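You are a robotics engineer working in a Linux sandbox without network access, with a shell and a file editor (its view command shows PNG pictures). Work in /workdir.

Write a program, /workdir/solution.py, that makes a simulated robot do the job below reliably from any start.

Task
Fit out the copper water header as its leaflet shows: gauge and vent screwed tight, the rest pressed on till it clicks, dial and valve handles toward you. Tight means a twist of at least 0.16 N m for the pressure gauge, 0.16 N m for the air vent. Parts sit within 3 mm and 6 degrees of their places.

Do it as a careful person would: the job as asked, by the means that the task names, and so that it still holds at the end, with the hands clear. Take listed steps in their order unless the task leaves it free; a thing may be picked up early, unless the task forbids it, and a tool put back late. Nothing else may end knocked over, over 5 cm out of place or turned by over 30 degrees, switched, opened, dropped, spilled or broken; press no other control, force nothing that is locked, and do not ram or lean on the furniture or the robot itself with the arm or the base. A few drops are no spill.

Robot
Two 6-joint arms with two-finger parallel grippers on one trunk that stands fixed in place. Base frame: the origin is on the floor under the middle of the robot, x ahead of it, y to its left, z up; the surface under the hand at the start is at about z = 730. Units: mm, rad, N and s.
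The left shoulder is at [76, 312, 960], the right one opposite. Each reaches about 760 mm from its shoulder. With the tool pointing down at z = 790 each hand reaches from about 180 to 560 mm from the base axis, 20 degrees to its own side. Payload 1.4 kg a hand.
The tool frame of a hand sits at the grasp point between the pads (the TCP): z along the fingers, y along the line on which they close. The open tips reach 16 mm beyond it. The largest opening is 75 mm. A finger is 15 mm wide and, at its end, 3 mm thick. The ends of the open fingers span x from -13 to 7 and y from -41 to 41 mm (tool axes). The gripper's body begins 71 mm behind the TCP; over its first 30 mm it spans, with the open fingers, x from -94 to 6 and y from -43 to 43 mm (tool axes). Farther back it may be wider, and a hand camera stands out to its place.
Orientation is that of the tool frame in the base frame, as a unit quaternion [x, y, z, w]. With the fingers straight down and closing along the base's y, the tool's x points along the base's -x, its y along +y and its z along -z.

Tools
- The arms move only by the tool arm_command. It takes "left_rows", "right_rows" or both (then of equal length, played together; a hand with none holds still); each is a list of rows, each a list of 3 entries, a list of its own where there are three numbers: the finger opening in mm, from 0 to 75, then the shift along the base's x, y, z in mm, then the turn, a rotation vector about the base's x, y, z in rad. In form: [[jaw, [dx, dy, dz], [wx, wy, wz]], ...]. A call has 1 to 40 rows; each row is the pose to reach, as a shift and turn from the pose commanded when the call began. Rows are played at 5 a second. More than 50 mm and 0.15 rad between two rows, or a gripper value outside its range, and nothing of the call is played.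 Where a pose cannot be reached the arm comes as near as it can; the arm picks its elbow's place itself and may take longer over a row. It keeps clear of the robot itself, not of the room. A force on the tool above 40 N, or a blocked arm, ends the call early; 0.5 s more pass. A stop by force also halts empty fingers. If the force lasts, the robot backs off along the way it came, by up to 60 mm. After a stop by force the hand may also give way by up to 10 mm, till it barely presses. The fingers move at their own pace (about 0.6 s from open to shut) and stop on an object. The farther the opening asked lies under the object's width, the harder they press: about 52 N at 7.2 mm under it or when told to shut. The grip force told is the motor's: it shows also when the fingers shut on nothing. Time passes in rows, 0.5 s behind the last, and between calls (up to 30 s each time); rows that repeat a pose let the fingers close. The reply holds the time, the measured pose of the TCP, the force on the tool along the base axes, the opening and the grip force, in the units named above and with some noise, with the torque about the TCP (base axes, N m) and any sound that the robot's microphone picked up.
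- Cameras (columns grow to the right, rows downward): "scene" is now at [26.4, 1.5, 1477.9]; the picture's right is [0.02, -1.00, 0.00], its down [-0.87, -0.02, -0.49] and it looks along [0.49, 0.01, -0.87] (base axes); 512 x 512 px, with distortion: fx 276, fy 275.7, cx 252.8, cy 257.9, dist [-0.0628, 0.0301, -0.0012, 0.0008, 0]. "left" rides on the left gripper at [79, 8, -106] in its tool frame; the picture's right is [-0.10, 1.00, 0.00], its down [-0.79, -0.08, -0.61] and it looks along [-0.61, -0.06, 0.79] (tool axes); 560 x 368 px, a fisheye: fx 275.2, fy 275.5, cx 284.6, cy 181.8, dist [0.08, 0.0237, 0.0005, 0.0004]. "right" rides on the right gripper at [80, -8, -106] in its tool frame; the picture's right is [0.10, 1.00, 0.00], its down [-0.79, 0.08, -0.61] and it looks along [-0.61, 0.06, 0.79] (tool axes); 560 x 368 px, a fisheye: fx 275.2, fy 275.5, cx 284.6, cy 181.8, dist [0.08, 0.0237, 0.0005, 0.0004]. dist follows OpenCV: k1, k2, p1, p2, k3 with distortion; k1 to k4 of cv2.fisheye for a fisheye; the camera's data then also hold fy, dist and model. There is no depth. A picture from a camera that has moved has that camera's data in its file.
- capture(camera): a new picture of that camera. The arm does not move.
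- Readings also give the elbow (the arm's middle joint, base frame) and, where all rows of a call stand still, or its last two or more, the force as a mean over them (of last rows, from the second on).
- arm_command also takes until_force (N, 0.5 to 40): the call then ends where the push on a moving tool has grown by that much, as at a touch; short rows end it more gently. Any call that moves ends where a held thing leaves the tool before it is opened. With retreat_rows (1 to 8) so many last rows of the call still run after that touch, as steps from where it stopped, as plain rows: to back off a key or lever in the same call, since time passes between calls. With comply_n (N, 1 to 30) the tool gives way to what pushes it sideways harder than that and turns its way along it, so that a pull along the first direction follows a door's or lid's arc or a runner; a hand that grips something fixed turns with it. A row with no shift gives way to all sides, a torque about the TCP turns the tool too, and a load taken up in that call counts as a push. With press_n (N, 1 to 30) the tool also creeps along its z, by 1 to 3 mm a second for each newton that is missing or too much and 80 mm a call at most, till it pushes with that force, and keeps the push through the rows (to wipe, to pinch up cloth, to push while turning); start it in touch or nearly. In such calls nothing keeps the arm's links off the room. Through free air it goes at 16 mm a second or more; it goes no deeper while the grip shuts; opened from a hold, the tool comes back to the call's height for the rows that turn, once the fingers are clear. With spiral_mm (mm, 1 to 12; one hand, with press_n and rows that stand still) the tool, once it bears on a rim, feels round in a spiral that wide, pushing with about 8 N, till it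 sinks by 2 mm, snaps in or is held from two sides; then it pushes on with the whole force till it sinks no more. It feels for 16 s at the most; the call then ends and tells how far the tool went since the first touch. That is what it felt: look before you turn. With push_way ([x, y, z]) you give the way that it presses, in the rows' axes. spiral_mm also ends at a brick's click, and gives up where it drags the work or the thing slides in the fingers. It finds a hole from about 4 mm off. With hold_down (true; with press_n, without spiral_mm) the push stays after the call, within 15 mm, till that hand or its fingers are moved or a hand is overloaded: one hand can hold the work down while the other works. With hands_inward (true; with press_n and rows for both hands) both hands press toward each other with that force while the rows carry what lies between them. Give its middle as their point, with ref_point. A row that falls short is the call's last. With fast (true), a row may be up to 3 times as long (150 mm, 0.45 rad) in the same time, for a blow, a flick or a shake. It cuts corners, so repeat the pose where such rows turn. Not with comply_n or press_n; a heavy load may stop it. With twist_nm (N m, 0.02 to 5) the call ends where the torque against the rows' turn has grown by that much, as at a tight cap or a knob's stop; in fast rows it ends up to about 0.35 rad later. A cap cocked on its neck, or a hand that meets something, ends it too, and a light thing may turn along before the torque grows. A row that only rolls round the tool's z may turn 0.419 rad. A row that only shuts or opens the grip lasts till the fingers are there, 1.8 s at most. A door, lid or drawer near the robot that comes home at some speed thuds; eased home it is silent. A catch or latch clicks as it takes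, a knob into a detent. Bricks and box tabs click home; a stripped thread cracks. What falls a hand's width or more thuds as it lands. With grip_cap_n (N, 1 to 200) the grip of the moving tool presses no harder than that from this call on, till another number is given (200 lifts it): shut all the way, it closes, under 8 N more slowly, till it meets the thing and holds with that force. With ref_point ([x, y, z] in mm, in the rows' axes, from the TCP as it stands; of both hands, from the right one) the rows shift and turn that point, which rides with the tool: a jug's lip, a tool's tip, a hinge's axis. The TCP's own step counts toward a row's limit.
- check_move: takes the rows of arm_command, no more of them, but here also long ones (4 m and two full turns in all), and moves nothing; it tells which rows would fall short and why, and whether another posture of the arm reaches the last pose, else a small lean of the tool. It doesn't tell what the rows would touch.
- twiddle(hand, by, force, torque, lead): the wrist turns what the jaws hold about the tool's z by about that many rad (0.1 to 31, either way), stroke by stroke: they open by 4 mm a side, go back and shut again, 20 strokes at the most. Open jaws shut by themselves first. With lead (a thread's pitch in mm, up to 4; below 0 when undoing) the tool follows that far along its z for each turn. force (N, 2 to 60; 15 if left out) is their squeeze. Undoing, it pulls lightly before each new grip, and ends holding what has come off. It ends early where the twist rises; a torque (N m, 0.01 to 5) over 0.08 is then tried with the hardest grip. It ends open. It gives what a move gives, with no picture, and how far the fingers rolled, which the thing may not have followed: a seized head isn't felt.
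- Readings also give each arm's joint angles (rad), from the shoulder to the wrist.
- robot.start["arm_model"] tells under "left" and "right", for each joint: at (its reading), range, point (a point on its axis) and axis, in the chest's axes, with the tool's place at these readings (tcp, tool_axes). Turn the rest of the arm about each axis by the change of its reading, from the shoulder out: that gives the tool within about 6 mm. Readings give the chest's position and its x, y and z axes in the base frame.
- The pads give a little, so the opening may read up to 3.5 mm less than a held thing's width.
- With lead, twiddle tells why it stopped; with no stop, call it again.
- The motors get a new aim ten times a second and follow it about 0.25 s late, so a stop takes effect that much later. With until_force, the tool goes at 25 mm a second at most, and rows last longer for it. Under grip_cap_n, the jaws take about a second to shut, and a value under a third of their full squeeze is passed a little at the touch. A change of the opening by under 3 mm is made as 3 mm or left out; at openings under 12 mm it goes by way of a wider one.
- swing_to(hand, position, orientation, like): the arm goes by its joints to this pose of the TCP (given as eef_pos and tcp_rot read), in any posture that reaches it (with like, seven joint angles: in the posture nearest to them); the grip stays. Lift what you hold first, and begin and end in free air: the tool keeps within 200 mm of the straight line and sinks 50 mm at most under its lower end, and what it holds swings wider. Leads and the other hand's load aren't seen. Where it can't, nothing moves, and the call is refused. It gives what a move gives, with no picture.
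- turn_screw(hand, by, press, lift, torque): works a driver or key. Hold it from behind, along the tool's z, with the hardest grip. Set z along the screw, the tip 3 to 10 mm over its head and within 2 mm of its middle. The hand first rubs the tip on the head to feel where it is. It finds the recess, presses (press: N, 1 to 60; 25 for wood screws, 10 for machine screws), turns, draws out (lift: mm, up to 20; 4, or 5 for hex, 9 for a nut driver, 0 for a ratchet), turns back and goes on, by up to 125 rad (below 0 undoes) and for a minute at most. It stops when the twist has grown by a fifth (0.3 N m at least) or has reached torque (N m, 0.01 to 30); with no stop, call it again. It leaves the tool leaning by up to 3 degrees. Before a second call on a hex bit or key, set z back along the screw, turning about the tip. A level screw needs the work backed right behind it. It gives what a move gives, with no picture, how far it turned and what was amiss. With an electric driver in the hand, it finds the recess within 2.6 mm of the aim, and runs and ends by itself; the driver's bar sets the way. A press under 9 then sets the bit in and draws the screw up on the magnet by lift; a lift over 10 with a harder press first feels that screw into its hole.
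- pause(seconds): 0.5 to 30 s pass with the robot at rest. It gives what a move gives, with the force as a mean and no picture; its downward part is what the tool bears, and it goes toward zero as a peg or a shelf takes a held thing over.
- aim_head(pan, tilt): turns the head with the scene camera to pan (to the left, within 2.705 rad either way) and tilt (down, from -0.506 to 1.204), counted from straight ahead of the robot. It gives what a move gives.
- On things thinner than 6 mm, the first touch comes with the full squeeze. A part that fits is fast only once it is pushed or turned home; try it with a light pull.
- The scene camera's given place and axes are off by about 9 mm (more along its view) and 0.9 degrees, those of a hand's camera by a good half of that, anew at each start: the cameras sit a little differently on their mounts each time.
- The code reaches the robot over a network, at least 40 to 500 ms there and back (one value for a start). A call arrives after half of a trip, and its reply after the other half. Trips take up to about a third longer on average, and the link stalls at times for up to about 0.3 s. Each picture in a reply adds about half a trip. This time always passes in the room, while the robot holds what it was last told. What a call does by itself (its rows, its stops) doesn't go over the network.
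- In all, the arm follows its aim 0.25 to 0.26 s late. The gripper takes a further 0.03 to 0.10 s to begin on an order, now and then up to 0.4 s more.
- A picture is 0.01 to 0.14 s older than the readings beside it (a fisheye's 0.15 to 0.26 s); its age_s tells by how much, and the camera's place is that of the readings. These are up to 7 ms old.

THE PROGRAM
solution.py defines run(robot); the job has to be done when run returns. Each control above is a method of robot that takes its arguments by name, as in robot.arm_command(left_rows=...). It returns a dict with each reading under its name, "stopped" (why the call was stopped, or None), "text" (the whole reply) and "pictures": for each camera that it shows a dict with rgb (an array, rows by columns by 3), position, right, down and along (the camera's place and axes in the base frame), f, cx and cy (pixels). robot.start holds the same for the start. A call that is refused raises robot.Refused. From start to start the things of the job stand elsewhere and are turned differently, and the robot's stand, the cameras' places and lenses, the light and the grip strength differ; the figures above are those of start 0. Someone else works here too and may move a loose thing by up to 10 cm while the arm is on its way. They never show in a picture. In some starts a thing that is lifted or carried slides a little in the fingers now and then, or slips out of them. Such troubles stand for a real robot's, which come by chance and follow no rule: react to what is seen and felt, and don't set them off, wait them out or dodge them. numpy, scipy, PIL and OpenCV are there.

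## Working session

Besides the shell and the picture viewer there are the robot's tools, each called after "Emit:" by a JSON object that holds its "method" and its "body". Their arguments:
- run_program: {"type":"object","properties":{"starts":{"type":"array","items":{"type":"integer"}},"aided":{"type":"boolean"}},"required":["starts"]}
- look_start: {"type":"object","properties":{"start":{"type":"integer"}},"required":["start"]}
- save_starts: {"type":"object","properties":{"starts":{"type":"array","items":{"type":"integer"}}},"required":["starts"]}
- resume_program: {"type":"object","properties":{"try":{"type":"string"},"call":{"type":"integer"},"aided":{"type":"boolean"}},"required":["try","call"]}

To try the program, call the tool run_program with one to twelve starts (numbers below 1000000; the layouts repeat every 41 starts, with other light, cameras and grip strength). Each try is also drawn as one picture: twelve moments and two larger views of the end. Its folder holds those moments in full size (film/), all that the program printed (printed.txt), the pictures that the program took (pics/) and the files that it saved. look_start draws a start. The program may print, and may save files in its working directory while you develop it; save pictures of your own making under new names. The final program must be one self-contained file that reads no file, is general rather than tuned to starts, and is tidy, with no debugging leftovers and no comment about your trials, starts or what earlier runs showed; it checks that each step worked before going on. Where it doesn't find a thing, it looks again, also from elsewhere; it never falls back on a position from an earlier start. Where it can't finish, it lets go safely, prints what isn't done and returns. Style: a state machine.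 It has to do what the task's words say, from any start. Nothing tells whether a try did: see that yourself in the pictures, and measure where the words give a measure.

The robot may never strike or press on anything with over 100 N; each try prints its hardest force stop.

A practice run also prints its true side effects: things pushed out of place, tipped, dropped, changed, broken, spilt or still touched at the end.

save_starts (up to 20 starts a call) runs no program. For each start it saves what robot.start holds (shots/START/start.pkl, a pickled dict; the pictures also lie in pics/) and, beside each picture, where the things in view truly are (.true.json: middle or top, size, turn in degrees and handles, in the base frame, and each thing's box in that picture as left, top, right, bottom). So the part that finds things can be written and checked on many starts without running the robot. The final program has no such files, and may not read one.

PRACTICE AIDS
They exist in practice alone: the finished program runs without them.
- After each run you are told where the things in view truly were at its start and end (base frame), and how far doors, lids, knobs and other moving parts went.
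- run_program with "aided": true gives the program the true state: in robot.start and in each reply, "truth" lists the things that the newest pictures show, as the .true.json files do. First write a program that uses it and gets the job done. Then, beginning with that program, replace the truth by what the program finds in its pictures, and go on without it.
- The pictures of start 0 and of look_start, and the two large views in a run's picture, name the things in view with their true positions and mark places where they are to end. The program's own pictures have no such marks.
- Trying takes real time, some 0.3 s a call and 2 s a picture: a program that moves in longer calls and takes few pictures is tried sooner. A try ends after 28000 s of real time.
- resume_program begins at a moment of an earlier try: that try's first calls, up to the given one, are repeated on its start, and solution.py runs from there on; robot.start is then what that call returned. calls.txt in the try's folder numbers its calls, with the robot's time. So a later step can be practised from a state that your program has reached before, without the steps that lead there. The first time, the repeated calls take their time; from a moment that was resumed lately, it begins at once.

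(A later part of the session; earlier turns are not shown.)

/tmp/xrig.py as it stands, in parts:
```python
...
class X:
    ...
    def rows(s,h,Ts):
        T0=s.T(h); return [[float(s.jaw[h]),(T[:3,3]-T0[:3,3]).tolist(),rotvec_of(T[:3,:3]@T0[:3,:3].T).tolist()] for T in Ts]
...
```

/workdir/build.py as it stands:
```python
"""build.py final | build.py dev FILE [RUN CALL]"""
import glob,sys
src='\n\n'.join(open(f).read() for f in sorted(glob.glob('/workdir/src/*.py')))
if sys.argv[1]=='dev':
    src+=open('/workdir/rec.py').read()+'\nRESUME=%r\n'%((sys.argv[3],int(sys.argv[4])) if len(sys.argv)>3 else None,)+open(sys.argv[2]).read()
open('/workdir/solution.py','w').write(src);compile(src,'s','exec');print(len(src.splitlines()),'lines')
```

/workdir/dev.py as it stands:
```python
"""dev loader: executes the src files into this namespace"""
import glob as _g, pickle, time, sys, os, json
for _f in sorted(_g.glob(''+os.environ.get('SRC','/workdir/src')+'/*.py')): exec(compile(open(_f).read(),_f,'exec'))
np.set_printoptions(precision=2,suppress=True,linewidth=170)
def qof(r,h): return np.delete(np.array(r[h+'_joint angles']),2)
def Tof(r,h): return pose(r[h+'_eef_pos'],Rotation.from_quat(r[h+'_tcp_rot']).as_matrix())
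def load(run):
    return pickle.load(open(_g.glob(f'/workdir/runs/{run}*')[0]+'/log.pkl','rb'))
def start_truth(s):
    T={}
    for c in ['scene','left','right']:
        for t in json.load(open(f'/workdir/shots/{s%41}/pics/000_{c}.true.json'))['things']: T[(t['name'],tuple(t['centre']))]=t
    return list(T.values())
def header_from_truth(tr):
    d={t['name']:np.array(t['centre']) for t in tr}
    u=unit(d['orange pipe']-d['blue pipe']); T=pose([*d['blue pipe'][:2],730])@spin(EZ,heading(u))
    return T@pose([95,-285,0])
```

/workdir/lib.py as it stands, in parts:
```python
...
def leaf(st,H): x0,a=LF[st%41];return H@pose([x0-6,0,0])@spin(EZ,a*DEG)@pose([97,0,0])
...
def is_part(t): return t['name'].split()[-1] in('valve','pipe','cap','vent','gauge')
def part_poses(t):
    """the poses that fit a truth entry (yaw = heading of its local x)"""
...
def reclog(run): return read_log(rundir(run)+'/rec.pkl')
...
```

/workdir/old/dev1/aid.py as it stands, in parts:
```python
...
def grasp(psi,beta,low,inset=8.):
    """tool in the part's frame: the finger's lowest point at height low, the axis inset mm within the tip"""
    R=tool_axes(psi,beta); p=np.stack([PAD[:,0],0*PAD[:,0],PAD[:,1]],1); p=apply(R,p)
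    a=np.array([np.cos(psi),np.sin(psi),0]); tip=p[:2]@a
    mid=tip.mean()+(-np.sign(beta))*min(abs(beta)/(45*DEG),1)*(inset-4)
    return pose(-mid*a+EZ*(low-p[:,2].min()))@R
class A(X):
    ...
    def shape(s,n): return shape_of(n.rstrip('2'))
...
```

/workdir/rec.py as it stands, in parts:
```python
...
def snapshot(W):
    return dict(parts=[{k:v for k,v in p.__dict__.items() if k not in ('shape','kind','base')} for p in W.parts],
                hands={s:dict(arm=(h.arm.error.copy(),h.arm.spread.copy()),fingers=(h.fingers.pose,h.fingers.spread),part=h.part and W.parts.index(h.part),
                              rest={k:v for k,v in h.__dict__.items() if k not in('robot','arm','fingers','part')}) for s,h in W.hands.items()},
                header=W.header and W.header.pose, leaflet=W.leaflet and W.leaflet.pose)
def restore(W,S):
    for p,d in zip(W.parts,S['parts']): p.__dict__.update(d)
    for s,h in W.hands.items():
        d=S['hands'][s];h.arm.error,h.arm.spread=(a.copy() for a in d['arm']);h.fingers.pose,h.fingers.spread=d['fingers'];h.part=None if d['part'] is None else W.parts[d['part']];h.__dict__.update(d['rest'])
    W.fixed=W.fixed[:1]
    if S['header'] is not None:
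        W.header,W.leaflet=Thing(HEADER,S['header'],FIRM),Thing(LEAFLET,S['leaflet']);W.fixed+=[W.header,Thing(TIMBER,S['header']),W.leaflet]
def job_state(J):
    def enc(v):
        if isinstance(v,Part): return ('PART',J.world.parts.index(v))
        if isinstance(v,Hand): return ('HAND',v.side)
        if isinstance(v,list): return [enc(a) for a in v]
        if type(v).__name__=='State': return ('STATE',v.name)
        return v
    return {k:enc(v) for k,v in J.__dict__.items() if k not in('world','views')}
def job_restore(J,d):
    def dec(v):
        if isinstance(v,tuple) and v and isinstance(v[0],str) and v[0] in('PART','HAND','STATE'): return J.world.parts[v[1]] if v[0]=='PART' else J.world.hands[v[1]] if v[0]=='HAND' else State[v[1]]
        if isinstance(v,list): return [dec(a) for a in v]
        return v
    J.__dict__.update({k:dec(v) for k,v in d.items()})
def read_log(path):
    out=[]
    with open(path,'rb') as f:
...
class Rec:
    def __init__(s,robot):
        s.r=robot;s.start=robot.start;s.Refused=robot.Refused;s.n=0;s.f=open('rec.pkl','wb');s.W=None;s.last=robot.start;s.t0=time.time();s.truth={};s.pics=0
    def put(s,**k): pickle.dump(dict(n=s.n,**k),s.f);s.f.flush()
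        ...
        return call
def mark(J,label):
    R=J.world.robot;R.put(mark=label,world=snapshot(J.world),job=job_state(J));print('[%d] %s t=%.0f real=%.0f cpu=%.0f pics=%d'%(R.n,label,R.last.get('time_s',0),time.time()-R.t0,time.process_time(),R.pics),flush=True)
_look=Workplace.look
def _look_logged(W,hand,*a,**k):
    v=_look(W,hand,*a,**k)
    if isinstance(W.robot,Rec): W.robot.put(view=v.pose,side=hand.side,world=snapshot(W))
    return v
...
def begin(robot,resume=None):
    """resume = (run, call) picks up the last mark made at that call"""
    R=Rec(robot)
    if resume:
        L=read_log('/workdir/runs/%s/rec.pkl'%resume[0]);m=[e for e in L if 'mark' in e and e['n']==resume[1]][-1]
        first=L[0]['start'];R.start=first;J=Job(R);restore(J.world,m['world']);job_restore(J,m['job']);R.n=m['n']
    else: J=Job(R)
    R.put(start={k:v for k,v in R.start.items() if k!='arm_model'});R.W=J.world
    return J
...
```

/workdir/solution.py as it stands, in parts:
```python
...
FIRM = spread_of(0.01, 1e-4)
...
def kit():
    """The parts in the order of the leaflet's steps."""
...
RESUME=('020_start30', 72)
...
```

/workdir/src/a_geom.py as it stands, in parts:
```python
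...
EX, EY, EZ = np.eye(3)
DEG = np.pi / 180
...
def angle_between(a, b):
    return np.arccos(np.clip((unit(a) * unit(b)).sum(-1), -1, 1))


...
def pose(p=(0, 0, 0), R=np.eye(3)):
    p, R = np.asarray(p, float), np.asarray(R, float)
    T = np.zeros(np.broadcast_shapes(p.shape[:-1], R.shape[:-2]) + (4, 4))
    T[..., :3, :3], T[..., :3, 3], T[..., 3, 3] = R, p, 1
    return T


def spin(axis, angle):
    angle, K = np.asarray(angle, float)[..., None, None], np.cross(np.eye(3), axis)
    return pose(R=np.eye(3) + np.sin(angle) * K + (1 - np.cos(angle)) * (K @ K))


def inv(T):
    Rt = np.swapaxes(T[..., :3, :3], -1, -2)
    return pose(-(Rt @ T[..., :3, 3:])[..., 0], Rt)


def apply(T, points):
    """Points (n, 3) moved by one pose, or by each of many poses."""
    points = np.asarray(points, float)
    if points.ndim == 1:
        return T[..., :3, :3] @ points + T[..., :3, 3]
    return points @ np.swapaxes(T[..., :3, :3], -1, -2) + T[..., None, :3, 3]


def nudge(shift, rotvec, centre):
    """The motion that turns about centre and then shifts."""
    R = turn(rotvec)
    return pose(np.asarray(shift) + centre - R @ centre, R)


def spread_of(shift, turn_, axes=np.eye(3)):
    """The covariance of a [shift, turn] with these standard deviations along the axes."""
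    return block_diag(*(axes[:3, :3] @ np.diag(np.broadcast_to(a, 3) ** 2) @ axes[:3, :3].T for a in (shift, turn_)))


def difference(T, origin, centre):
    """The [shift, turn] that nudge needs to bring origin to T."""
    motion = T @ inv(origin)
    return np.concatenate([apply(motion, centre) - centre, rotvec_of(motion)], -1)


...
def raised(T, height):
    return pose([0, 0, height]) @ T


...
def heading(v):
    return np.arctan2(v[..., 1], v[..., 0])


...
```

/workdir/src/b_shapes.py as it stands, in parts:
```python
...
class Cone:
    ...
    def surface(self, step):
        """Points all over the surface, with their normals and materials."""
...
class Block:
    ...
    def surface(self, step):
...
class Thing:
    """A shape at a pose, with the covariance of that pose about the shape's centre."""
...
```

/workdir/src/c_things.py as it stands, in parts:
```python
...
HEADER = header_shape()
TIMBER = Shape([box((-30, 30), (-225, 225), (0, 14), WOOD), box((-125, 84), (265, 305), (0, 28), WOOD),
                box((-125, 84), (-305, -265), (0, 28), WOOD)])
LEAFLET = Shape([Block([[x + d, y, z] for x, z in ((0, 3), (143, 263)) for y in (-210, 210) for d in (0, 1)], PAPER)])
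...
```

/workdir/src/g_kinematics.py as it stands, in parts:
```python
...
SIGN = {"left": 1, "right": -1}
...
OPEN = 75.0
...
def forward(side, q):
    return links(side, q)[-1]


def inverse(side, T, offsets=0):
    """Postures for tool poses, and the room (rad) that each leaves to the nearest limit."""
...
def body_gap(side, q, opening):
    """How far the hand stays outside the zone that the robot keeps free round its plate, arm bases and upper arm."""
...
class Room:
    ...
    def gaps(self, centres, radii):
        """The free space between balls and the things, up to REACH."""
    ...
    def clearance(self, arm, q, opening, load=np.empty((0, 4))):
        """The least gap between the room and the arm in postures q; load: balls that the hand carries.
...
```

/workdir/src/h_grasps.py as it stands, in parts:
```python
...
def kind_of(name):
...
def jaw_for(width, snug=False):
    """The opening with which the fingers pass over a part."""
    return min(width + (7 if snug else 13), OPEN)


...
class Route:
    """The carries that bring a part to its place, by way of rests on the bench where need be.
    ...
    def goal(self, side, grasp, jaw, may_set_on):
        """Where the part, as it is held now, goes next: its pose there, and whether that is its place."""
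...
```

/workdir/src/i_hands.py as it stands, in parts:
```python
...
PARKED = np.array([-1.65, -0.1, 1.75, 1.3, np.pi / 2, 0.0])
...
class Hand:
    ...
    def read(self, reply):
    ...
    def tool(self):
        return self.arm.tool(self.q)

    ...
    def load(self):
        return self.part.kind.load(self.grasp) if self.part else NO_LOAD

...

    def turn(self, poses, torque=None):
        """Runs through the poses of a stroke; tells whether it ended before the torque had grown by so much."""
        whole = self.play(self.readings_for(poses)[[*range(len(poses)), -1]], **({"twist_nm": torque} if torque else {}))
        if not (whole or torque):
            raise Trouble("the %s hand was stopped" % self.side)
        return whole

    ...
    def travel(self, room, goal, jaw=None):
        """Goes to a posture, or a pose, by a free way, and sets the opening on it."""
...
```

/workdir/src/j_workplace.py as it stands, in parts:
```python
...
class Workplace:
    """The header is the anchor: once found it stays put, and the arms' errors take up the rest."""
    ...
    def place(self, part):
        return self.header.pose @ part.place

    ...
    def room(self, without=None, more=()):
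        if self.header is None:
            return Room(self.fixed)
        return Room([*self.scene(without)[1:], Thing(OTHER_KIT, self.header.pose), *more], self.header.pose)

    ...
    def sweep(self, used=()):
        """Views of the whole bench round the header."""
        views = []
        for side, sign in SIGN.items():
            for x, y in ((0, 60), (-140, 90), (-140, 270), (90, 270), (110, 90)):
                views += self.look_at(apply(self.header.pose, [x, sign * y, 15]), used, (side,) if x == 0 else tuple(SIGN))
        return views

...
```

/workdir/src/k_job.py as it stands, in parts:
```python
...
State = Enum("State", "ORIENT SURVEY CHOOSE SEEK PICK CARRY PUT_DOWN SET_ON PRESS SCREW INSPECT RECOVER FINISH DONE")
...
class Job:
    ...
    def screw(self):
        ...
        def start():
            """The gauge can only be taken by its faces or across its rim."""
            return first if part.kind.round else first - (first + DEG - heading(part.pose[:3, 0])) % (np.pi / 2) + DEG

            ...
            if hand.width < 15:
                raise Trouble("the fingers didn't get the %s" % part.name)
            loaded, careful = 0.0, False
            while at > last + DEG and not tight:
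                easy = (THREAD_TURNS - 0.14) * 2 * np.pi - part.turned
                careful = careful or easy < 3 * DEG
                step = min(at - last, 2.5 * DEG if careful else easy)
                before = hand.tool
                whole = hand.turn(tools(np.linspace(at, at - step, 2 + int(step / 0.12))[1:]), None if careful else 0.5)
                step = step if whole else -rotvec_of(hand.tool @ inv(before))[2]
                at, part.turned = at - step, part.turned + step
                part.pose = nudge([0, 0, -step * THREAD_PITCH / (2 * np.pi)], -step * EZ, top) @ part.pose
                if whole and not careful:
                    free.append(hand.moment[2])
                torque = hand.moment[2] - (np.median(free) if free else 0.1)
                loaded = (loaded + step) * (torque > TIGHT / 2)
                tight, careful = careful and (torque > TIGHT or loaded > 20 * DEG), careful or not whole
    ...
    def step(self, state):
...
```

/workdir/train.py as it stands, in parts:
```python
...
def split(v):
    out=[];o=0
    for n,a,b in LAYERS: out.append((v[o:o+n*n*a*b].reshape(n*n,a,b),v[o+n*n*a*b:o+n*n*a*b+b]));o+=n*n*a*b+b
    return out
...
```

```bash
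cd /workdir && sed -i 's/def turn(self, poses, torque=None)/def stroke(self, poses, torque=None)/' src/i_hands.py && sed -i 's/hand\.turn(tools/hand.stroke(tools/' src/k_job.py && cat > t/sim.py <<'EOF'
"""kinematic dry run: sim.py 'starts' flip [v]"""
from lib import *
VERB=len(sys.argv)>3
def true_pose(t,flip):
    k=t['name'].split()[-1];P=part_poses(t)
    if t['tilt']==0: return P[0]
    c=np.array(t['centre']);kd=kind_of(k)
    if k=='valve':
        T=min(P,key=lambda T:abs(T[2,0]+.38));return T@pose([0,0,64])@spin(EX,np.pi) if flip else T
    if t['tilt']==90: return pose([*c[:2],730])@spin(EZ,heading(P[-1][:3,2])+np.pi*flip)@kd.rests[1]
    def worst(T):
        p=apply(T,kd.shape.surface(4)[0]);return -abs(np.minimum(ROOM.gaps(p,0.),p[:,2]-730).min())
    return max(P,key=worst)
class Sim:
    Refused=RuntimeError
    def __init__(s,st):
        s.start=pickle.load(open(f'/workdir/shots/{st}/start.pkl','rb'));s.T={h:forward(h,qof(s.start,h)) for h in SIGN};s.w={h:75. for h in SIGN};s.n=0;s.rows=0;s.low=99;s.q={}
    def arm_command(s,**k):
        side='left' if 'left_rows' in k else 'right';rows=k[side+'_rows'];s.n+=1;s.rows+=len(rows);T0=s.T[side];J=s.J;hand=J.world.hands[side]
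        R=np.array([r[1]+r[2] for r in rows]);Ts=nudge(R[:,:3],R[:,3:],T0[:3,3])@T0
        d=np.array([difference(b,a,a[:3,3]) for a,b in zip([T0,*Ts],Ts)]);assert np.linalg.norm(d[:,:3],axis=1).max()<50 and np.linalg.norm(d[:,3:],axis=1).max()<.15
        q,ok=inverse(side,Ts)
        if ok.min()<-.01: print('   UNREACHABLE',s.state,ok.min())
        if body_gap(side,q,rows[0][0]).min()<-1: print('   BODY',s.state,body_gap(side,q,rows[0][0]).min())
        if J.world.header and s.state not in('PRESS',):
            g=J.world.room(J.part if s.state=='SCREW' else None).clearance(hand.arm,q,s.w[side] if hand.part else max(rows[0][0],1) if rows[0][0] else s.w[side]).min()
            if g<-1 and rows[0][0]>0: print('   GAP %.1f'%g,s.state,J.part.name,sys._getframe(3).f_code.co_name)
        s.T[side]=T=Ts[-1];r={'stopped':None};jaw=rows[0][0];s.w[side]=jaw if jaw>0 else (J.width-1 if s.state!='SCREW' else 30);mz=0
        if s.state=='PRESS' and hand.part and (T@inv(hand.grasp))[2,3]<J.world.place(hand.part)[2,3]+1:
            r['heard']='snap';T=raised(T,J.world.place(hand.part)[2,3]-(T@inv(hand.grasp))[2,3])
        if s.state=='PUT_DOWN' and hand.part: T=raised(T,max(0,J.goal[2,3]-(T@inv(hand.grasp))[2,3]))
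        if s.state=='SCREW' and J.part.turned>8*np.pi-2.6*DEG and jaw==0: mz=.6
        qq=inverse(side,T)[0]
        r.update({side+'_joint angles':np.insert(qq,2,0),side+'_eef_pos':T[:3,3],side+'_grip_width':s.w[side],side+'_force':[0,0,0],side+'_moment':[0,0,mz]});return r
class V: eye=np.zeros(3)
def look(W,hand,target=None,strained=False):
    W.robot.pics+=1
    if hand.part: hand.part.pose=hand.tool@inv(hand.grasp);hand.sure=1
    return V
Workplace.look=look;Job.inspect=lambda J:State.FINISH
def seek(J): print('   SEEK',J.part.name);J.part.searches=9;return State.CHOOSE
Job.seek=seek
for st in eval(sys.argv[1]):
    tr=start_truth(st);H=header_from_truth(tr);R=Sim(st);R.pics=0;J=R.J=Job(R);W=J.world;t0=time.time();R.state='ORIENT'
    for hand in sorted(W.hands.values(),key=lambda h:h.q[0]): hand.travel(W.room(),PARKED,OPEN)
    W.header,W.leaflet=Thing(HEADER,H,FIRM),Thing(LEAFLET,leaf(st,H));W.fixed+=[W.header,Thing(TIMBER,H),W.leaflet];ROOM=W.room()
    for t in tr:
        if is_part(t):
            p=[p for p in W.parts if t['name'] in p.name and p.pose is None][0];p.pose=true_pose(t,int(sys.argv[2]));p.spread=spread_of(1,DEG)
    nv=len(W.sweep());state=State.CHOOSE;msg='';last=None
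    while state is not State.DONE:
        R.state=state.name;t1=time.time();new=J.step(state)
        if VERB: print(state.name,J.part.name,'%.1fs'%(time.time()-t1))
        if new is State.PICK:
            if J.part is not last: msg+=' '+J.part.name[0]+J.part.name.split()[-1][0]+':';last=J.part
            msg+=J.plan[0][0].upper()+'e'*J.route.errand+'m'*(not J.plain)+'s'*(J.plan[2]<jaw_for(J.width))
        if new is State.PUT_DOWN: msg+='^' if J.goal[2,2]>.99 else '_' if abs(J.goal[2,2])<.01 else '?'
        if new is State.SET_ON: msg+='%d'%(angle_between(J.hand.grasp[:3,2],-EZ)/DEG)
        state=new
    print(st,msg,'| views',nv,'calls',R.n,'pics',R.pics,'%.0fs'%(time.time()-t0),flush=True)
EOF
timeout 500 ./py t/sim.py '[30]' 0 v 2>&1 | tail -80
```

```text
CHOOSE pressure gauge 2.8s
Traceback (most recent call last):
  File "/workdir/t/sim.py", line 56, in <module>
    msg+=J.plan[0][0].upper()+'e'*J.route.errand+'m'*(not J.plain)+'s'*(J.plan[2]<jaw_for(J.width))
                                                                   ~~~^^~~~~~~~~~~~~~~~~~~~~~~~~~~~
TypeError: can't multiply sequence by non-int of type 'numpy.bool'
```

```bash
cd /workdir && sed -i "s/'s'\*(J.plan\[2\]<jaw_for(J.width))/'s'*bool(J.plan[2]<jaw_for(J.width))/" t/sim.py && timeout 500 ./py t/sim.py '[30]' 0 v 2>&1 | tail -100
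```

```text
PUT_DOWN pressure gauge 0.1s
CHOOSE pressure gauge 1.1s
PICK pressure gauge 0.2s
CARRY pressure gauge 0.6s
PUT_DOWN pressure gauge 0.1s
CHOOSE pressure gauge 0.5s
PICK pressure gauge 0.5s
CARRY pressure gauge 0.1s
SET_ON pressure gauge 0.2s
CHOOSE pressure gauge 0.0s
SCREW pressure gauge 1.4s
CHOOSE air vent 5.9s
PICK air vent 0.3s
CARRY air vent 0.2s
PUT_DOWN air vent 0.1s
CHOOSE air vent 0.8s
PICK air vent 0.2s
CARRY air vent 0.0s
SET_ON air vent 0.2s
CHOOSE air vent 0.0s
SCREW air vent 1.7s
CHOOSE outer stop cap 0.9s
PICK outer stop cap 0.3s
CARRY outer stop cap 0.1s
SET_ON outer stop cap 0.1s
PRESS outer stop cap 0.0s
CHOOSE inner stop cap 0.9s
PICK inner stop cap 0.2s
CARRY inner stop cap 0.1s
SET_ON inner stop cap 0.1s
PRESS inner stop cap 0.0s
CHOOSE orange valve 6.2s
PICK orange valve 0.5s
CARRY orange valve 0.1s
PUT_DOWN orange valve 0.1s
CHOOSE orange valve 1.7s
PICK orange valve 0.4s
CARRY orange valve 0.2s
PUT_DOWN orange valve 0.1s
CHOOSE orange valve 0.6s
PICK orange valve 0.2s
CARRY orange valve 0.1s
SET_ON orange valve 0.1s
PRESS orange valve 0.0s
CHOOSE white valve 4.7s
PICK white valve 0.2s
CARRY white valve 0.7s
PUT_DOWN white valve 0.1s
CHOOSE white valve 1.3s
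PICK white valve 0.3s
CARRY white valve 0.2s
PUT_DOWN white valve 0.2s
CHOOSE white valve 0.7s
PICK white valve 0.5s
CARRY white valve 0.4s
SET_ON white valve 0.2s
PRESS white valve 0.1s
CHOOSE blue valve 2.2s
PICK blue valve 0.3s
CARRY blue valve 1.3s
PUT_DOWN blue valve 0.1s
CHOOSE blue valve 0.5s
PICK blue valve 0.2s
CARRY blue valve 0.2s
SET_ON blue valve 0.1s
PRESS blue valve 0.0s
CHOOSE red valve 1.3s
PICK red valve 1.0s
CARRY red valve 0.2s
PUT_DOWN red valve 0.1s
CHOOSE red valve 0.3s
PICK red valve 0.2s
CARRY red valve 0.2s
SET_ON red valve 0.1s
PRESS red valve 0.0s
CHOOSE orange pipe 0.2s
PICK orange pipe 0.2s
CARRY orange pipe 0.1s
SET_ON orange pipe 0.1s
PRESS orange pipe 0.0s
CHOOSE white pipe 0.3s
PICK white pipe 0.2s
CARRY white pipe 0.3s
SET_ON white pipe 0.1s
PRESS white pipe 0.0s
CHOOSE blue pipe 0.2s
PICK blue pipe 0.2s
CARRY blue pipe 0.1s
SET_ON blue pipe 0.1s
PRESS blue pipe 0.1s
CHOOSE red pipe 0.5s
PICK red pipe 0.4s
CARRY red pipe 0.1s
SET_ON red pipe 0.1s
PRESS red pipe 0.0s
CHOOSE red pipe 0.0s
INSPECT red pipe 0.0s
The header is fitted out.
FINISH red pipe 0.1s
30  pg:R_R^L14 av:Rm^R15 oc:R30 ic:R15 ov:L_R^R15 wv:R_R^R15 bv:R^R15 rv:L^L15 op:L37 wp:L30 bp:L22 rp:L22 | views 10 calls 496 pics 179 53s
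```

```bash
cd /workdir && ./py - <<'EOF'
p='/workdir/rec.py';s=open(p).read()
s=s.replace("""        if type(v).__name__=='State': return ('STATE',v.name)
""","""        if type(v).__name__=='State': return ('STATE',v.name)
        if isinstance(v,Route): return ('ROUTE',v.spots,v.errand)
""")
s=s.replace("""    J.__dict__.update({k:dec(v) for k,v in d.items()})
""","""    J.__dict__.update({k:dec(v) for k,v in d.items()})
    if isinstance(J.route,tuple): W=J.world;J.route=Route({s:h.arm for s,h in W.hands.items()},W.room(J.part),J.part.kind,W.place(J.part),*J.route[1:])
""")
s=s.replace("""def mark(J,label):
    R=J.world.robot;R.put(mark=label,world=snapshot(J.world),job=job_state(J));print('[%d] %s t=%.0f real=%.0f cpu=%.0f pics=%d'%(R.n,label,R.last.get('time_s',0),time.time()-R.t0,time.process_time(),R.pics),flush=True)""","""def mark(J,label,quiet=False):
    R=J.world.robot;R.put(mark=label,world=snapshot(J.world),job=job_state(J),times=(R.last.get('time_s',0),time.time()-R.t0,time.process_time(),R.pics))
    if not quiet: print('[%d] %s t=%.0f real=%.0f cpu=%.0f pics=%d'%(R.n,label,R.last.get('time_s',0),time.time()-R.t0,time.process_time(),R.pics),flush=True)""")
s=s.replace("W.robot.put(view=v.pose,side=hand.side,world=snapshot(W))","W.robot.put(view=v.pose,side=hand.side,sure=v.sure,world=snapshot(W),caller=sys._getframe(1).f_code.co_name)")
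s=s.replace("J=Job(R);restore(J.world,m['world']);job_restore(J,m['job']);R.n=m['n']","J=Job(R);restore(J.world,m['world']);job_restore(J,m['job']);R.n=m['n'];R.label=m['mark']")
s=s.replace("s.truth={};s.pics=0","s.truth={};s.pics=0;s.label='ORIENT'")
s=s.replace("m=[e for e in L if 'mark' in e and e['n']==resume[1]][-1]","m=[e for e in L if 'mark' in e and e['n']==resume[1]][0]")
s=s.replace("""    return dict(parts=[{k:v for k,v in p.__dict__.items() if k not in ('shape','kind','base')}""","""    return dict(parts=[{k:list(v) if isinstance(v,list) else v for k,v in p.__dict__.items() if k not in ('shape','kind','base')}""")
open(p,'w').write(s)
EOF
cat > t/full.py <<'EOF'
def run(robot):
    J=begin(robot,RESUME);R=J.world.robot;state=State[R.label];line=''
    while state is not State.DONE:
        mark(J,state.name,True)
        try: new=J.step(state)
        except Exception: print('CRASH [%d]'%R.n,traceback.format_exc()[-900:]);break
        if new is State.RECOVER: print('  ^ [%d]'%R.n,J.part and J.part.name)
        if J.troubles>int(os.environ.get('X',8)) and new is State.RECOVER: print('too many troubles');break
        state=new
    mark(J,'END')
EOF
(timeout 3000 ./py t/sim.py 'range(41)' 0 > sim0.txt 2>&1 &) ; ./py build.py dev t/full.py
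```

```text
2711 lines
```

Emit:
{"method": "run_program", "body": {"starts": [30], "aided": true}}

```text
start 30: the program ran to its end; ended at 1402 s after 695 calls; force stops 0; side effects: none; picture: runs/034_start30/film.png
truly, at the start (base frame, mm): red valve middle [294.0, 123.0, 741.0], turned -156.0 degrees; red pipe middle [415.0, 215.0, 781.0], turned 90.0 degrees; blue valve middle [522.0, -61.0, 741.0], turned 4.0 degrees; blue pipe middle [315.0, 215.0, 781.0], turned 90.0 degrees; white valve middle [511.0, -193.0, 741.0], turned -126.0 degrees; white pipe middle [365.0, 215.0, 781.0], turned 90.0 degrees; orange valve middle [305.0, -81.0, 741.0], turned 72.0 degrees; orange pipe middle [465.0, 215.0, 781.0], turned 90.0 degrees; stop cap middle [501.0, 38.0, 745.0], turned 157.0 degrees; stop cap middle [303.0, -293.0, 745.0], turned -104.0 degrees; pressure gauge middle [274.0, -171.0, 741.0], turned -58.0 degrees; air vent middle [327.0, -231.0, 746.0], turned 177.0 degrees; thumb nut middle [305.0, 335.0, 737.0], turned 90.0 degrees; thumb nut middle [375.0, 335.0, 737.0], turned 90.0 degrees; red crank middle [485.0, 328.0, 745.0], turned -90.0 degrees
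truly, at the end (base frame, mm): red valve middle [294.0, 123.0, 741.0], turned -156.0 degrees; red pipe middle [415.0, 215.0, 781.0], turned 90.0 degrees; blue valve middle [522.0, -61.0, 741.0], turned 4.0 degrees; blue pipe middle [315.0, 215.0, 781.0], turned 90.0 degrees; white valve middle [329.0, 14.0, 762.0], turned -132.0 degrees; white pipe middle [365.0, 215.0, 781.0], turned 90.0 degrees; orange valve middle [405.0, -145.0, 822.0], turned -86.0 degrees; orange pipe middle [465.0, 215.0, 781.0], turned 90.0 degrees; stop cap middle [410.0, -195.0, 805.0], turned 134.0 degrees; stop cap middle [410.0, -45.0, 805.0], turned 7.0 degrees; pressure gauge middle [260.0, 8.0, 741.0], turned -1.0 degrees; air vent middle [410.0, -260.0, 821.0], turned -179.0 degrees; thumb nut middle [305.0, 335.0, 737.0], turned 90.0 degrees; thumb nut middle [375.0, 335.0, 737.0], turned 90.0 degrees; clear cover middle [270.0, 508.0, 746.0], turned -90.0 degrees; red crank middle [485.0, 328.0, 745.0], turned -90.0 degrees
PICK: the pressure gauge isn't where it was.
  ^ [96] pressure gauge
PICK: the pressure gauge isn't where it was.
  ^ [112] pressure gauge
PICK: the pressure gauge isn't where it was.
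  ^ [154] pressure gauge
PICK: the pressure gauge isn't where it was.
  ^ [167] pressure gauge
PICK: the pressure gauge isn't where it was.
  ^ [208] pressure gauge
PICK: the pressure gauge isn't where it was.
  ^ [222] pressure gauge
PICK: the orange valve isn't where it was.
  ^ [521] orange valve
PICK: the white valve isn't where it was.
  ^ [683] white valve
PICK: the white valve isn't where it was.
  ^ [695] white valve
too many troubles
[695] END t=1402 real=1311 cpu=282 pics=180
```

```bash
cd /workdir && cat sim0.txt && cat > t/tl.py <<'EOF'
"""timeline of a run: tl.py RUN [from to]"""
from lib import *
L=reclog(sys.argv[1]);lo,hi=(int(sys.argv[2]),int(sys.argv[3])) if len(sys.argv)>2 else (0,99999);out=[]
names=[p.name for p in kit()]
for e in L:
    if 'mark' in e and lo<=e['n']<=hi:
        j=e['job'];p=j['part'];nm=names[p[1]] if p else ''
        if e['mark']=='PICK': out.append('\n'+nm+' '+j['plan'][0][0].upper()+('' if j['plain'] else 'm')+('e' if j['route'][2] else '')+':')
        if e['mark']=='SCREW': out.append('\n'+nm+':')
        out.append('%s[%d]'%(e['mark'],e['n']))
print(' '.join(out))
EOF
./py t/tl.py 034
```

```text
The header is fitted out.
0  pg:L_L^L15 av:L^R22 oc:R37 ic:R30 ov:Lm_R^R22 wv:Rm_R^R30 rv:Lem_ bv:R_R^L29 rv:R^L29 op:L45 wp:L37 bp:L30 rp:L30 | views 10 calls 519 pics 191 67s
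The header is fitted out.
1  pg:Rms^L37 av:R_R^R22 oc:R22 ic:R37 ov:L^R30 wv:L^R30 rv:R^R37 bv:Rm_R^R37 op:L^R30 wp:R45 bp:R45 rp:L45 | views 10 calls 524 pics 187 52s
The header is fitted out.
2  pg:R^L22 av:R^R15 oc:L45 ic:R15 ov:R^R15 wv:R_R^R22 bv:R_R^L15 rv:R^R22 op:L37 wp:R30 bp:R30 rp:L22 | views 10 calls 495 pics 173 55s
The header is fitted out.
3  pg:Rm_R^R45 av:Rms_R^R22 oc:R22 ic:R30 ov:R^R15 wv:R_R^R15 bv:R^R22 rv:R_L^L29 op:L45 wp:L37 bp:L30 rp:L30 | views 10 calls 499 pics 185 54s
   SEEK inner stop cap
Not done: inner stop cap.
4  pg:Lm^L22 av:L^R30 oc:R37 rv:Re^ ov:R_L^R37 wv:L^L37 bv:L^L30 rv:L30 op:L45 wp:L45 bp:L37 rp:L37 | views 10 calls 480 pics 167 29s
The header is fitted out.
5  pg:Rm_L^L14 av:R_R^R15 oc:L37 ic:R30 ov:Lm^R22 wv:R^R22 bv:L_R^L22 rv:R_R^L15 op:L30 wp:L30 bp:L22 rp:L30 | views 10 calls 517 pics 185 55s
The header is fitted out.
6  pg:Rm_R^L22 av:R^R15 oc:R22 ic:R22 ov:L_R^R22 wv:L^R30 rv:R^L30 bv:Lm_R^R37 op:L45 wp:L45 bp:L37 rp:L37 | views 10 calls 505 pics 179 49s
The header is fitted out.
7  pg:L^L15 av:L^R15 oc:R30 ic:L15 ov:L^R22 wv:L_R^R22 bv:Rm_L^L15 rv:L_R^L22 op:L30 wp:L30 bp:L22 rp:L30 | views 10 calls 502 pics 179 48s
The header is fitted out.
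8  pg:R_L^L22 av:Rm^R15 oc:R15 ic:R30 ov:R^R15 wv:Rm^R15 bv:L_R^R22 rv:L_R^R22 op:R45 wp:R37 bp:R37 rp:L30 | views 10 calls 497 pics 179 42s
The header is fitted out.
9  pg:R_R^L22 av:R^R15 oc:R22 ic:R45 ov:L^R22 wv:Rm^R22 bv:Rm^L30 rv:R_R^L30 op:L45 wp:L45 bp:L37 rp:L37 | views 10 calls 485 pics 173 39s
The header is fitted out.
10  pg:R^L15 av:R^R15 oc:R15 ic:R15 ov:R^R15 wv:R^R15 bv:L^L22 rv:Rm^L30 op:L45 wp:L37 bp:L30 rp:L30 | views 10 calls 461 pics 161 37s
The header is fitted out.
11  av:R^R0 pg:Rm_R_L^L15 oc:R15 ic:R7 ov:R_L^R15 wv:R^L15 bv:Lm_L^R22 rv:R_R^L22 op:L22 wp:L22 bp:L22 rp:L22 | views 10 calls 528 pics 191 71s
The header is fitted out.
12  pg:Rm^L15 av:R_L^R15 oc:R30 ic:L22 ov:Lm^R15 wv:R_R^R15 bv:L_R^L29 rv:Lm_R^L30 op:L37 wp:L37 bp:L30 rp:L30 | views 10 calls 522 pics 185 52s
The header is fitted out.
13  pg:R^L15 av:R^R15 oc:R15 ic:R15 ov:Rm_R^R15 wv:R_L^R22 bv:L_L^R15 rv:L_L^L15 op:L37 wp:L30 bp:L22 rp:L22 | views 10 calls 512 pics 185 52s
The header is fitted out.
14  pg:Rm_R^L15 av:R_R^R15 oc:L37 ic:L22 ov:L_R^R15 wv:R_R^R15 bv:R_R^L15 rv:L^L22 op:L30 wp:L30 bp:L22 rp:L22 | views 10 calls 517 pics 191 62s
The header is fitted out.
15  pg:R^L22 av:R^R15 oc:L^R15 ic:R30 ov:R^R22 wv:Rm^R22 bv:Lm^R30 rv:R^L30 op:L45 wp:L45 bp:L37 rp:L37 | views 10 calls 475 pics 167 41s
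The header is fitted out.
16  pg:L^L15 av:L^R15 oc:R22 ic:R30 ov:R^R15 wv:L^R15 bv:L_R^L15 rv:L^L22 op:L22 wp:L22 bp:L22 rp:L22 | views 10 calls 481 pics 167 40s
The header is fitted out.
17  pg:R_R^L15 av:R^R22 oc:R22 ic:R37 ov:R_R^R22 wv:R^R22 bv:R^R30 rv:R^L30 op:L45 wp:L45 bp:L37 rp:L37 | views 10 calls 480 pics 173 28s
   SEEK blue valve
Not done: blue valve, blue pipe.
18  pg:R_R^L22 av:Rm_R^R15 oc:R15 ic:R22 ov:L^R15 wv:L_R^R15 rv:R^R37 op:L^R22 wp:R45 rp:L37 | views 10 calls 465 pics 163 52s
The header is fitted out.
19  pg:R^L22 av:R_L^R22 oc:R22 ic:R22 ov:R^R22 wv:R_L^R29 bv:L_R^R29 rv:L_R^L29 op:L45 wp:L45 bp:L37 rp:L37 | views 10 calls 519 pics 185 47s
The header is fitted out.
20  pg:R_R^L14 av:R^R15 oc:R15 ic:R30 ov:L_R^R15 wv:L_R^R22 bv:L_L^L22 rv:R^L30 op:L37 wp:L37 bp:L30 rp:L30 | views 10 calls 512 pics 185 40s
The header is fitted out.
21  pg:R15 av:Rm^R15 oc:R15 ic:R15 ov:L_R^R15 wv:R_R^R14 bv:R^R15 rv:R_R^R14 op:R22 wp:R22 bp:R22 rp:R22 | views 9 calls 483 pics 172 38s
The header is fitted out.
22  pg:Lm_R^L22 wv:Re_ av:R^R15 oc:R30 ic:L30 ov:R^R22 wv:L^R29 bv:R^L30 rv:L^L30 op:L45 wp:L37 bp:L30 rp:L30 | views 10 calls 487 pics 173 33s
The header is fitted out.
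23  pg:Rm_R^L15 av:R_R^R15 oc:L^R15 ic:R15 ov:R^R22 wv:R15 bv:L_R^L22 rv:L_R^L22 op:L22 wp:L22 bp:L22 rp:L22 | views 10 calls 515 pics 185 64s
The header is fitted out.
24  pg:R^L30 av:Rm^R22 oc:R22 ic:R37 ov:Rm^R22 wv:R_R^R15 bv:R^R30 rv:R^L30 op:L^R22 wp:R45 bp:R37 rp:L37 | views 10 calls 480 pics 173 35s
The header is fitted out.
25  pg:R_R^L14 av:R_R^R15 oc:R15 ic:R30 ov:R^R15 wv:L_R^R15 bv:L_R^R22 rv:Lm^L15 op:L30 wp:L30 bp:L22 rp:L22 | views 10 calls 510 pics 185 56s
The header is fitted out.
26  pg:R_R^L15 av:R^R15 oc:L^R15 ic:R30 ov:L^R22 wv:Lm^R30 bv:R^R30 rv:R^L30 op:L45 wp:L45 bp:L37 rp:L37 | views 10 calls 491 pics 173 24s
The header is fitted out.
27  pg:Rm^L15 av:L^R15 oc:L45 ic:R15 ov:R^R15 wv:R^R15 bv:Rm_R^R22 rv:Lm^L22 op:L45 wp:L37 bp:L30 rp:L30 | views 10 calls 474 pics 167 32s
The header is fitted out.
28  pg:Rm_R^L22 av:Rm_R^R22 oc:R37 ic:L22 ov:L_R^R29 wv:Lm_R^L37 bv:L_R^L22 rv:L_R^L22 op:L37 wp:L37 bp:L30 rp:L30 | views 10 calls 541 pics 197 40s
The header is fitted out.
29  pg:Rm_R^L22 av:R75 oc:R22 ic:R22 ov:Rm_L^R15 wv:L^R30 bv:R^R30 rv:L^R37 op:L^R22 wp:R45 bp:R37 rp:L37 | views 10 calls 493 pics 173 28s
The header is fitted out.
30  pg:R_R^L14 av:Rm^R15 oc:R30 ic:R15 ov:L_R^R15 wv:R_R^R15 bv:R^R15 rv:L^L15 op:L37 wp:L30 bp:L22 rp:L22 | views 10 calls 496 pics 179 43s
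The header is fitted out.
31  av:R75 pg:Rm_L^L15 oc:R15 ic:R15 ov:L_R^R15 wv:R^R22 bv:R^R22 rv:R15 op:L37 wp:R30 bp:R30 rp:L22 | views 10 calls 464 pics 161 44s
The header is fitted out.
32  pg:R^L15 av:R_L^R22 oc:L37 ic:L37 ov:R45 wv:R^L30 bv:L_L^L22 rv:Lm_R^L22 op:L37 wp:L37 bp:L30 rp:L30 | views 10 calls 489 pics 173 36s
The header is fitted out.
33  pg:Rm_R^L22 av:R^R15 oc:L^R15 ic:R22 ov:Lm^R22 wv:R_R^R22 bv:R_L^L29 rv:Rm_R^L29 op:L45 wp:L45 bp:L37 rp:L37 | views 10 calls 523 pics 191 45s
The header is fitted out.
34  pg:R_R^R30 av:R_R^R15 oc:R37 ic:R15 ov:R^R15 wv:R^R15 bv:R_R^R15 rv:Rm^R22 op:R45 wp:R37 bp:R30 rp:L37 | views 10 calls 488 pics 179 40s
The header is fitted out.
35  pg:L^L15 av:L^R22 oc:R15 ic:L22 ov:R^R22 wv:Rm^L30 bv:R^L22 rv:R^L22 op:L30 wp:L30 bp:L22 rp:L30 | views 10 calls 469 pics 161 24s
The header is fitted out.
36  pg:R^L22 av:L_R^R15 oc:R22 ic:R15 ov:R^R15 wv:R^R15 bv:Lm_L^R22 rv:L^L30 op:L45 wp:L37 bp:L30 rp:L30 | views 10 calls 484 pics 173 42s
The header is fitted out.
37  pg:R_L^L14 av:R^R15 oc:R30 ic:R15 ov:R^R15 wv:Rm^R15 bv:L_R^L15 rv:L^L15 op:L37 wp:L30 bp:L22 rp:L22 | views 10 calls 487 pics 173 41s
The header is fitted out.
38  pg:R_R^L22 av:R_L^R15 oc:L^R15 ic:R22 ov:L^R22 bv:L_R^R29 wv:Rem_R^R15 rv:L_R^L29 op:L^R22 wp:R45 bp:R37 rp:L37 | views 10 calls 557 pics 203 68s
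The header is fitted out.
39  pg:L^L15 av:R75 oc:L30 ic:L15 ov:L^R22 wv:R_R^R22 bv:L_L^L15 rv:Rm^L30 op:L30 wp:L30 bp:L22 rp:L30 | views 10 calls 474 pics 167 38s
   SEEK orange valve
Not done: orange valve, orange pipe.
40  wv:Le_ pg:R^L15 av:R_L^R22 oc:L^R22 ic:R30 wv:R^R29 bv:R_L^L29 rv:L_R^L29 wp:L37 bp:L30 rp:L30 | views 10 calls 483 pics 169 84s
ORIENT[0] SURVEY[4] CHOOSE[25] SEEK[25] CHOOSE[47] SEEK[47] CHOOSE[69] SEEK[69] CHOOSE[92] 
pressure gauge R: PICK[92] RECOVER[96] CHOOSE[98] SEEK[98] CHOOSE[102] SEEK[102] CHOOSE[106] 
pressure gauge L: PICK[106] RECOVER[112] CHOOSE[115] SEEK[115] CHOOSE[121] 
pressure gauge L: PICK[121] CARRY[136] PUT_DOWN[138] CHOOSE[149] 
pressure gauge R: PICK[149] RECOVER[154] CHOOSE[156] SEEK[156] CHOOSE[162] 
pressure gauge R: PICK[162] RECOVER[167] CHOOSE[169] SEEK[169] CHOOSE[175] 
pressure gauge L: PICK[175] CARRY[188] PUT_DOWN[190] CHOOSE[203] 
pressure gauge R: PICK[203] RECOVER[208] CHOOSE[210] SEEK[210] CHOOSE[217] 
pressure gauge R: PICK[217] RECOVER[222] CHOOSE[224] SEEK[224] CHOOSE[231] 
air vent R: PICK[231] CARRY[244] PUT_DOWN[246] CHOOSE[257] 
air vent R: PICK[257] CARRY[267] PUT_DOWN[269] CHOOSE[280] 
air vent R: PICK[280] CARRY[290] SET_ON[292] CHOOSE[313] 
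air vent: SCREW[313] CHOOSE[416] 
outer stop cap R: PICK[416] CARRY[429] SET_ON[431] PRESS[447] CHOOSE[459] 
inner stop cap R: PICK[459] CARRY[469] SET_ON[471] PRESS[481] CHOOSE[493] 
orange valve R: PICK[493] CARRY[502] PUT_DOWN[504] CHOOSE[513] 
orange valve L: PICK[513] RECOVER[521] CHOOSE[523] SEEK[523] CHOOSE[529] 
orange valve R: PICK[529] CARRY[537] PUT_DOWN[539] CHOOSE[548] SEEK[548] CHOOSE[554] 
orange valve R: PICK[554] CARRY[567] SET_ON[569] PRESS[578] CHOOSE[590] 
orange valve R: PICK[590] PRESS[597] CHOOSE[603] 
orange valve R: PICK[603] PRESS[610] CHOOSE[618] 
white valve R: PICK[618] CARRY[631] PUT_DOWN[633] CHOOSE[644] 
white valve R: PICK[644] CARRY[657] PUT_DOWN[659] CHOOSE[668] SEEK[668] CHOOSE[674] SEEK[674] CHOOSE[678] 
white valve R: PICK[678] RECOVER[683] CHOOSE[685] SEEK[685] CHOOSE[691] 
white valve R: PICK[691] END[695]
```

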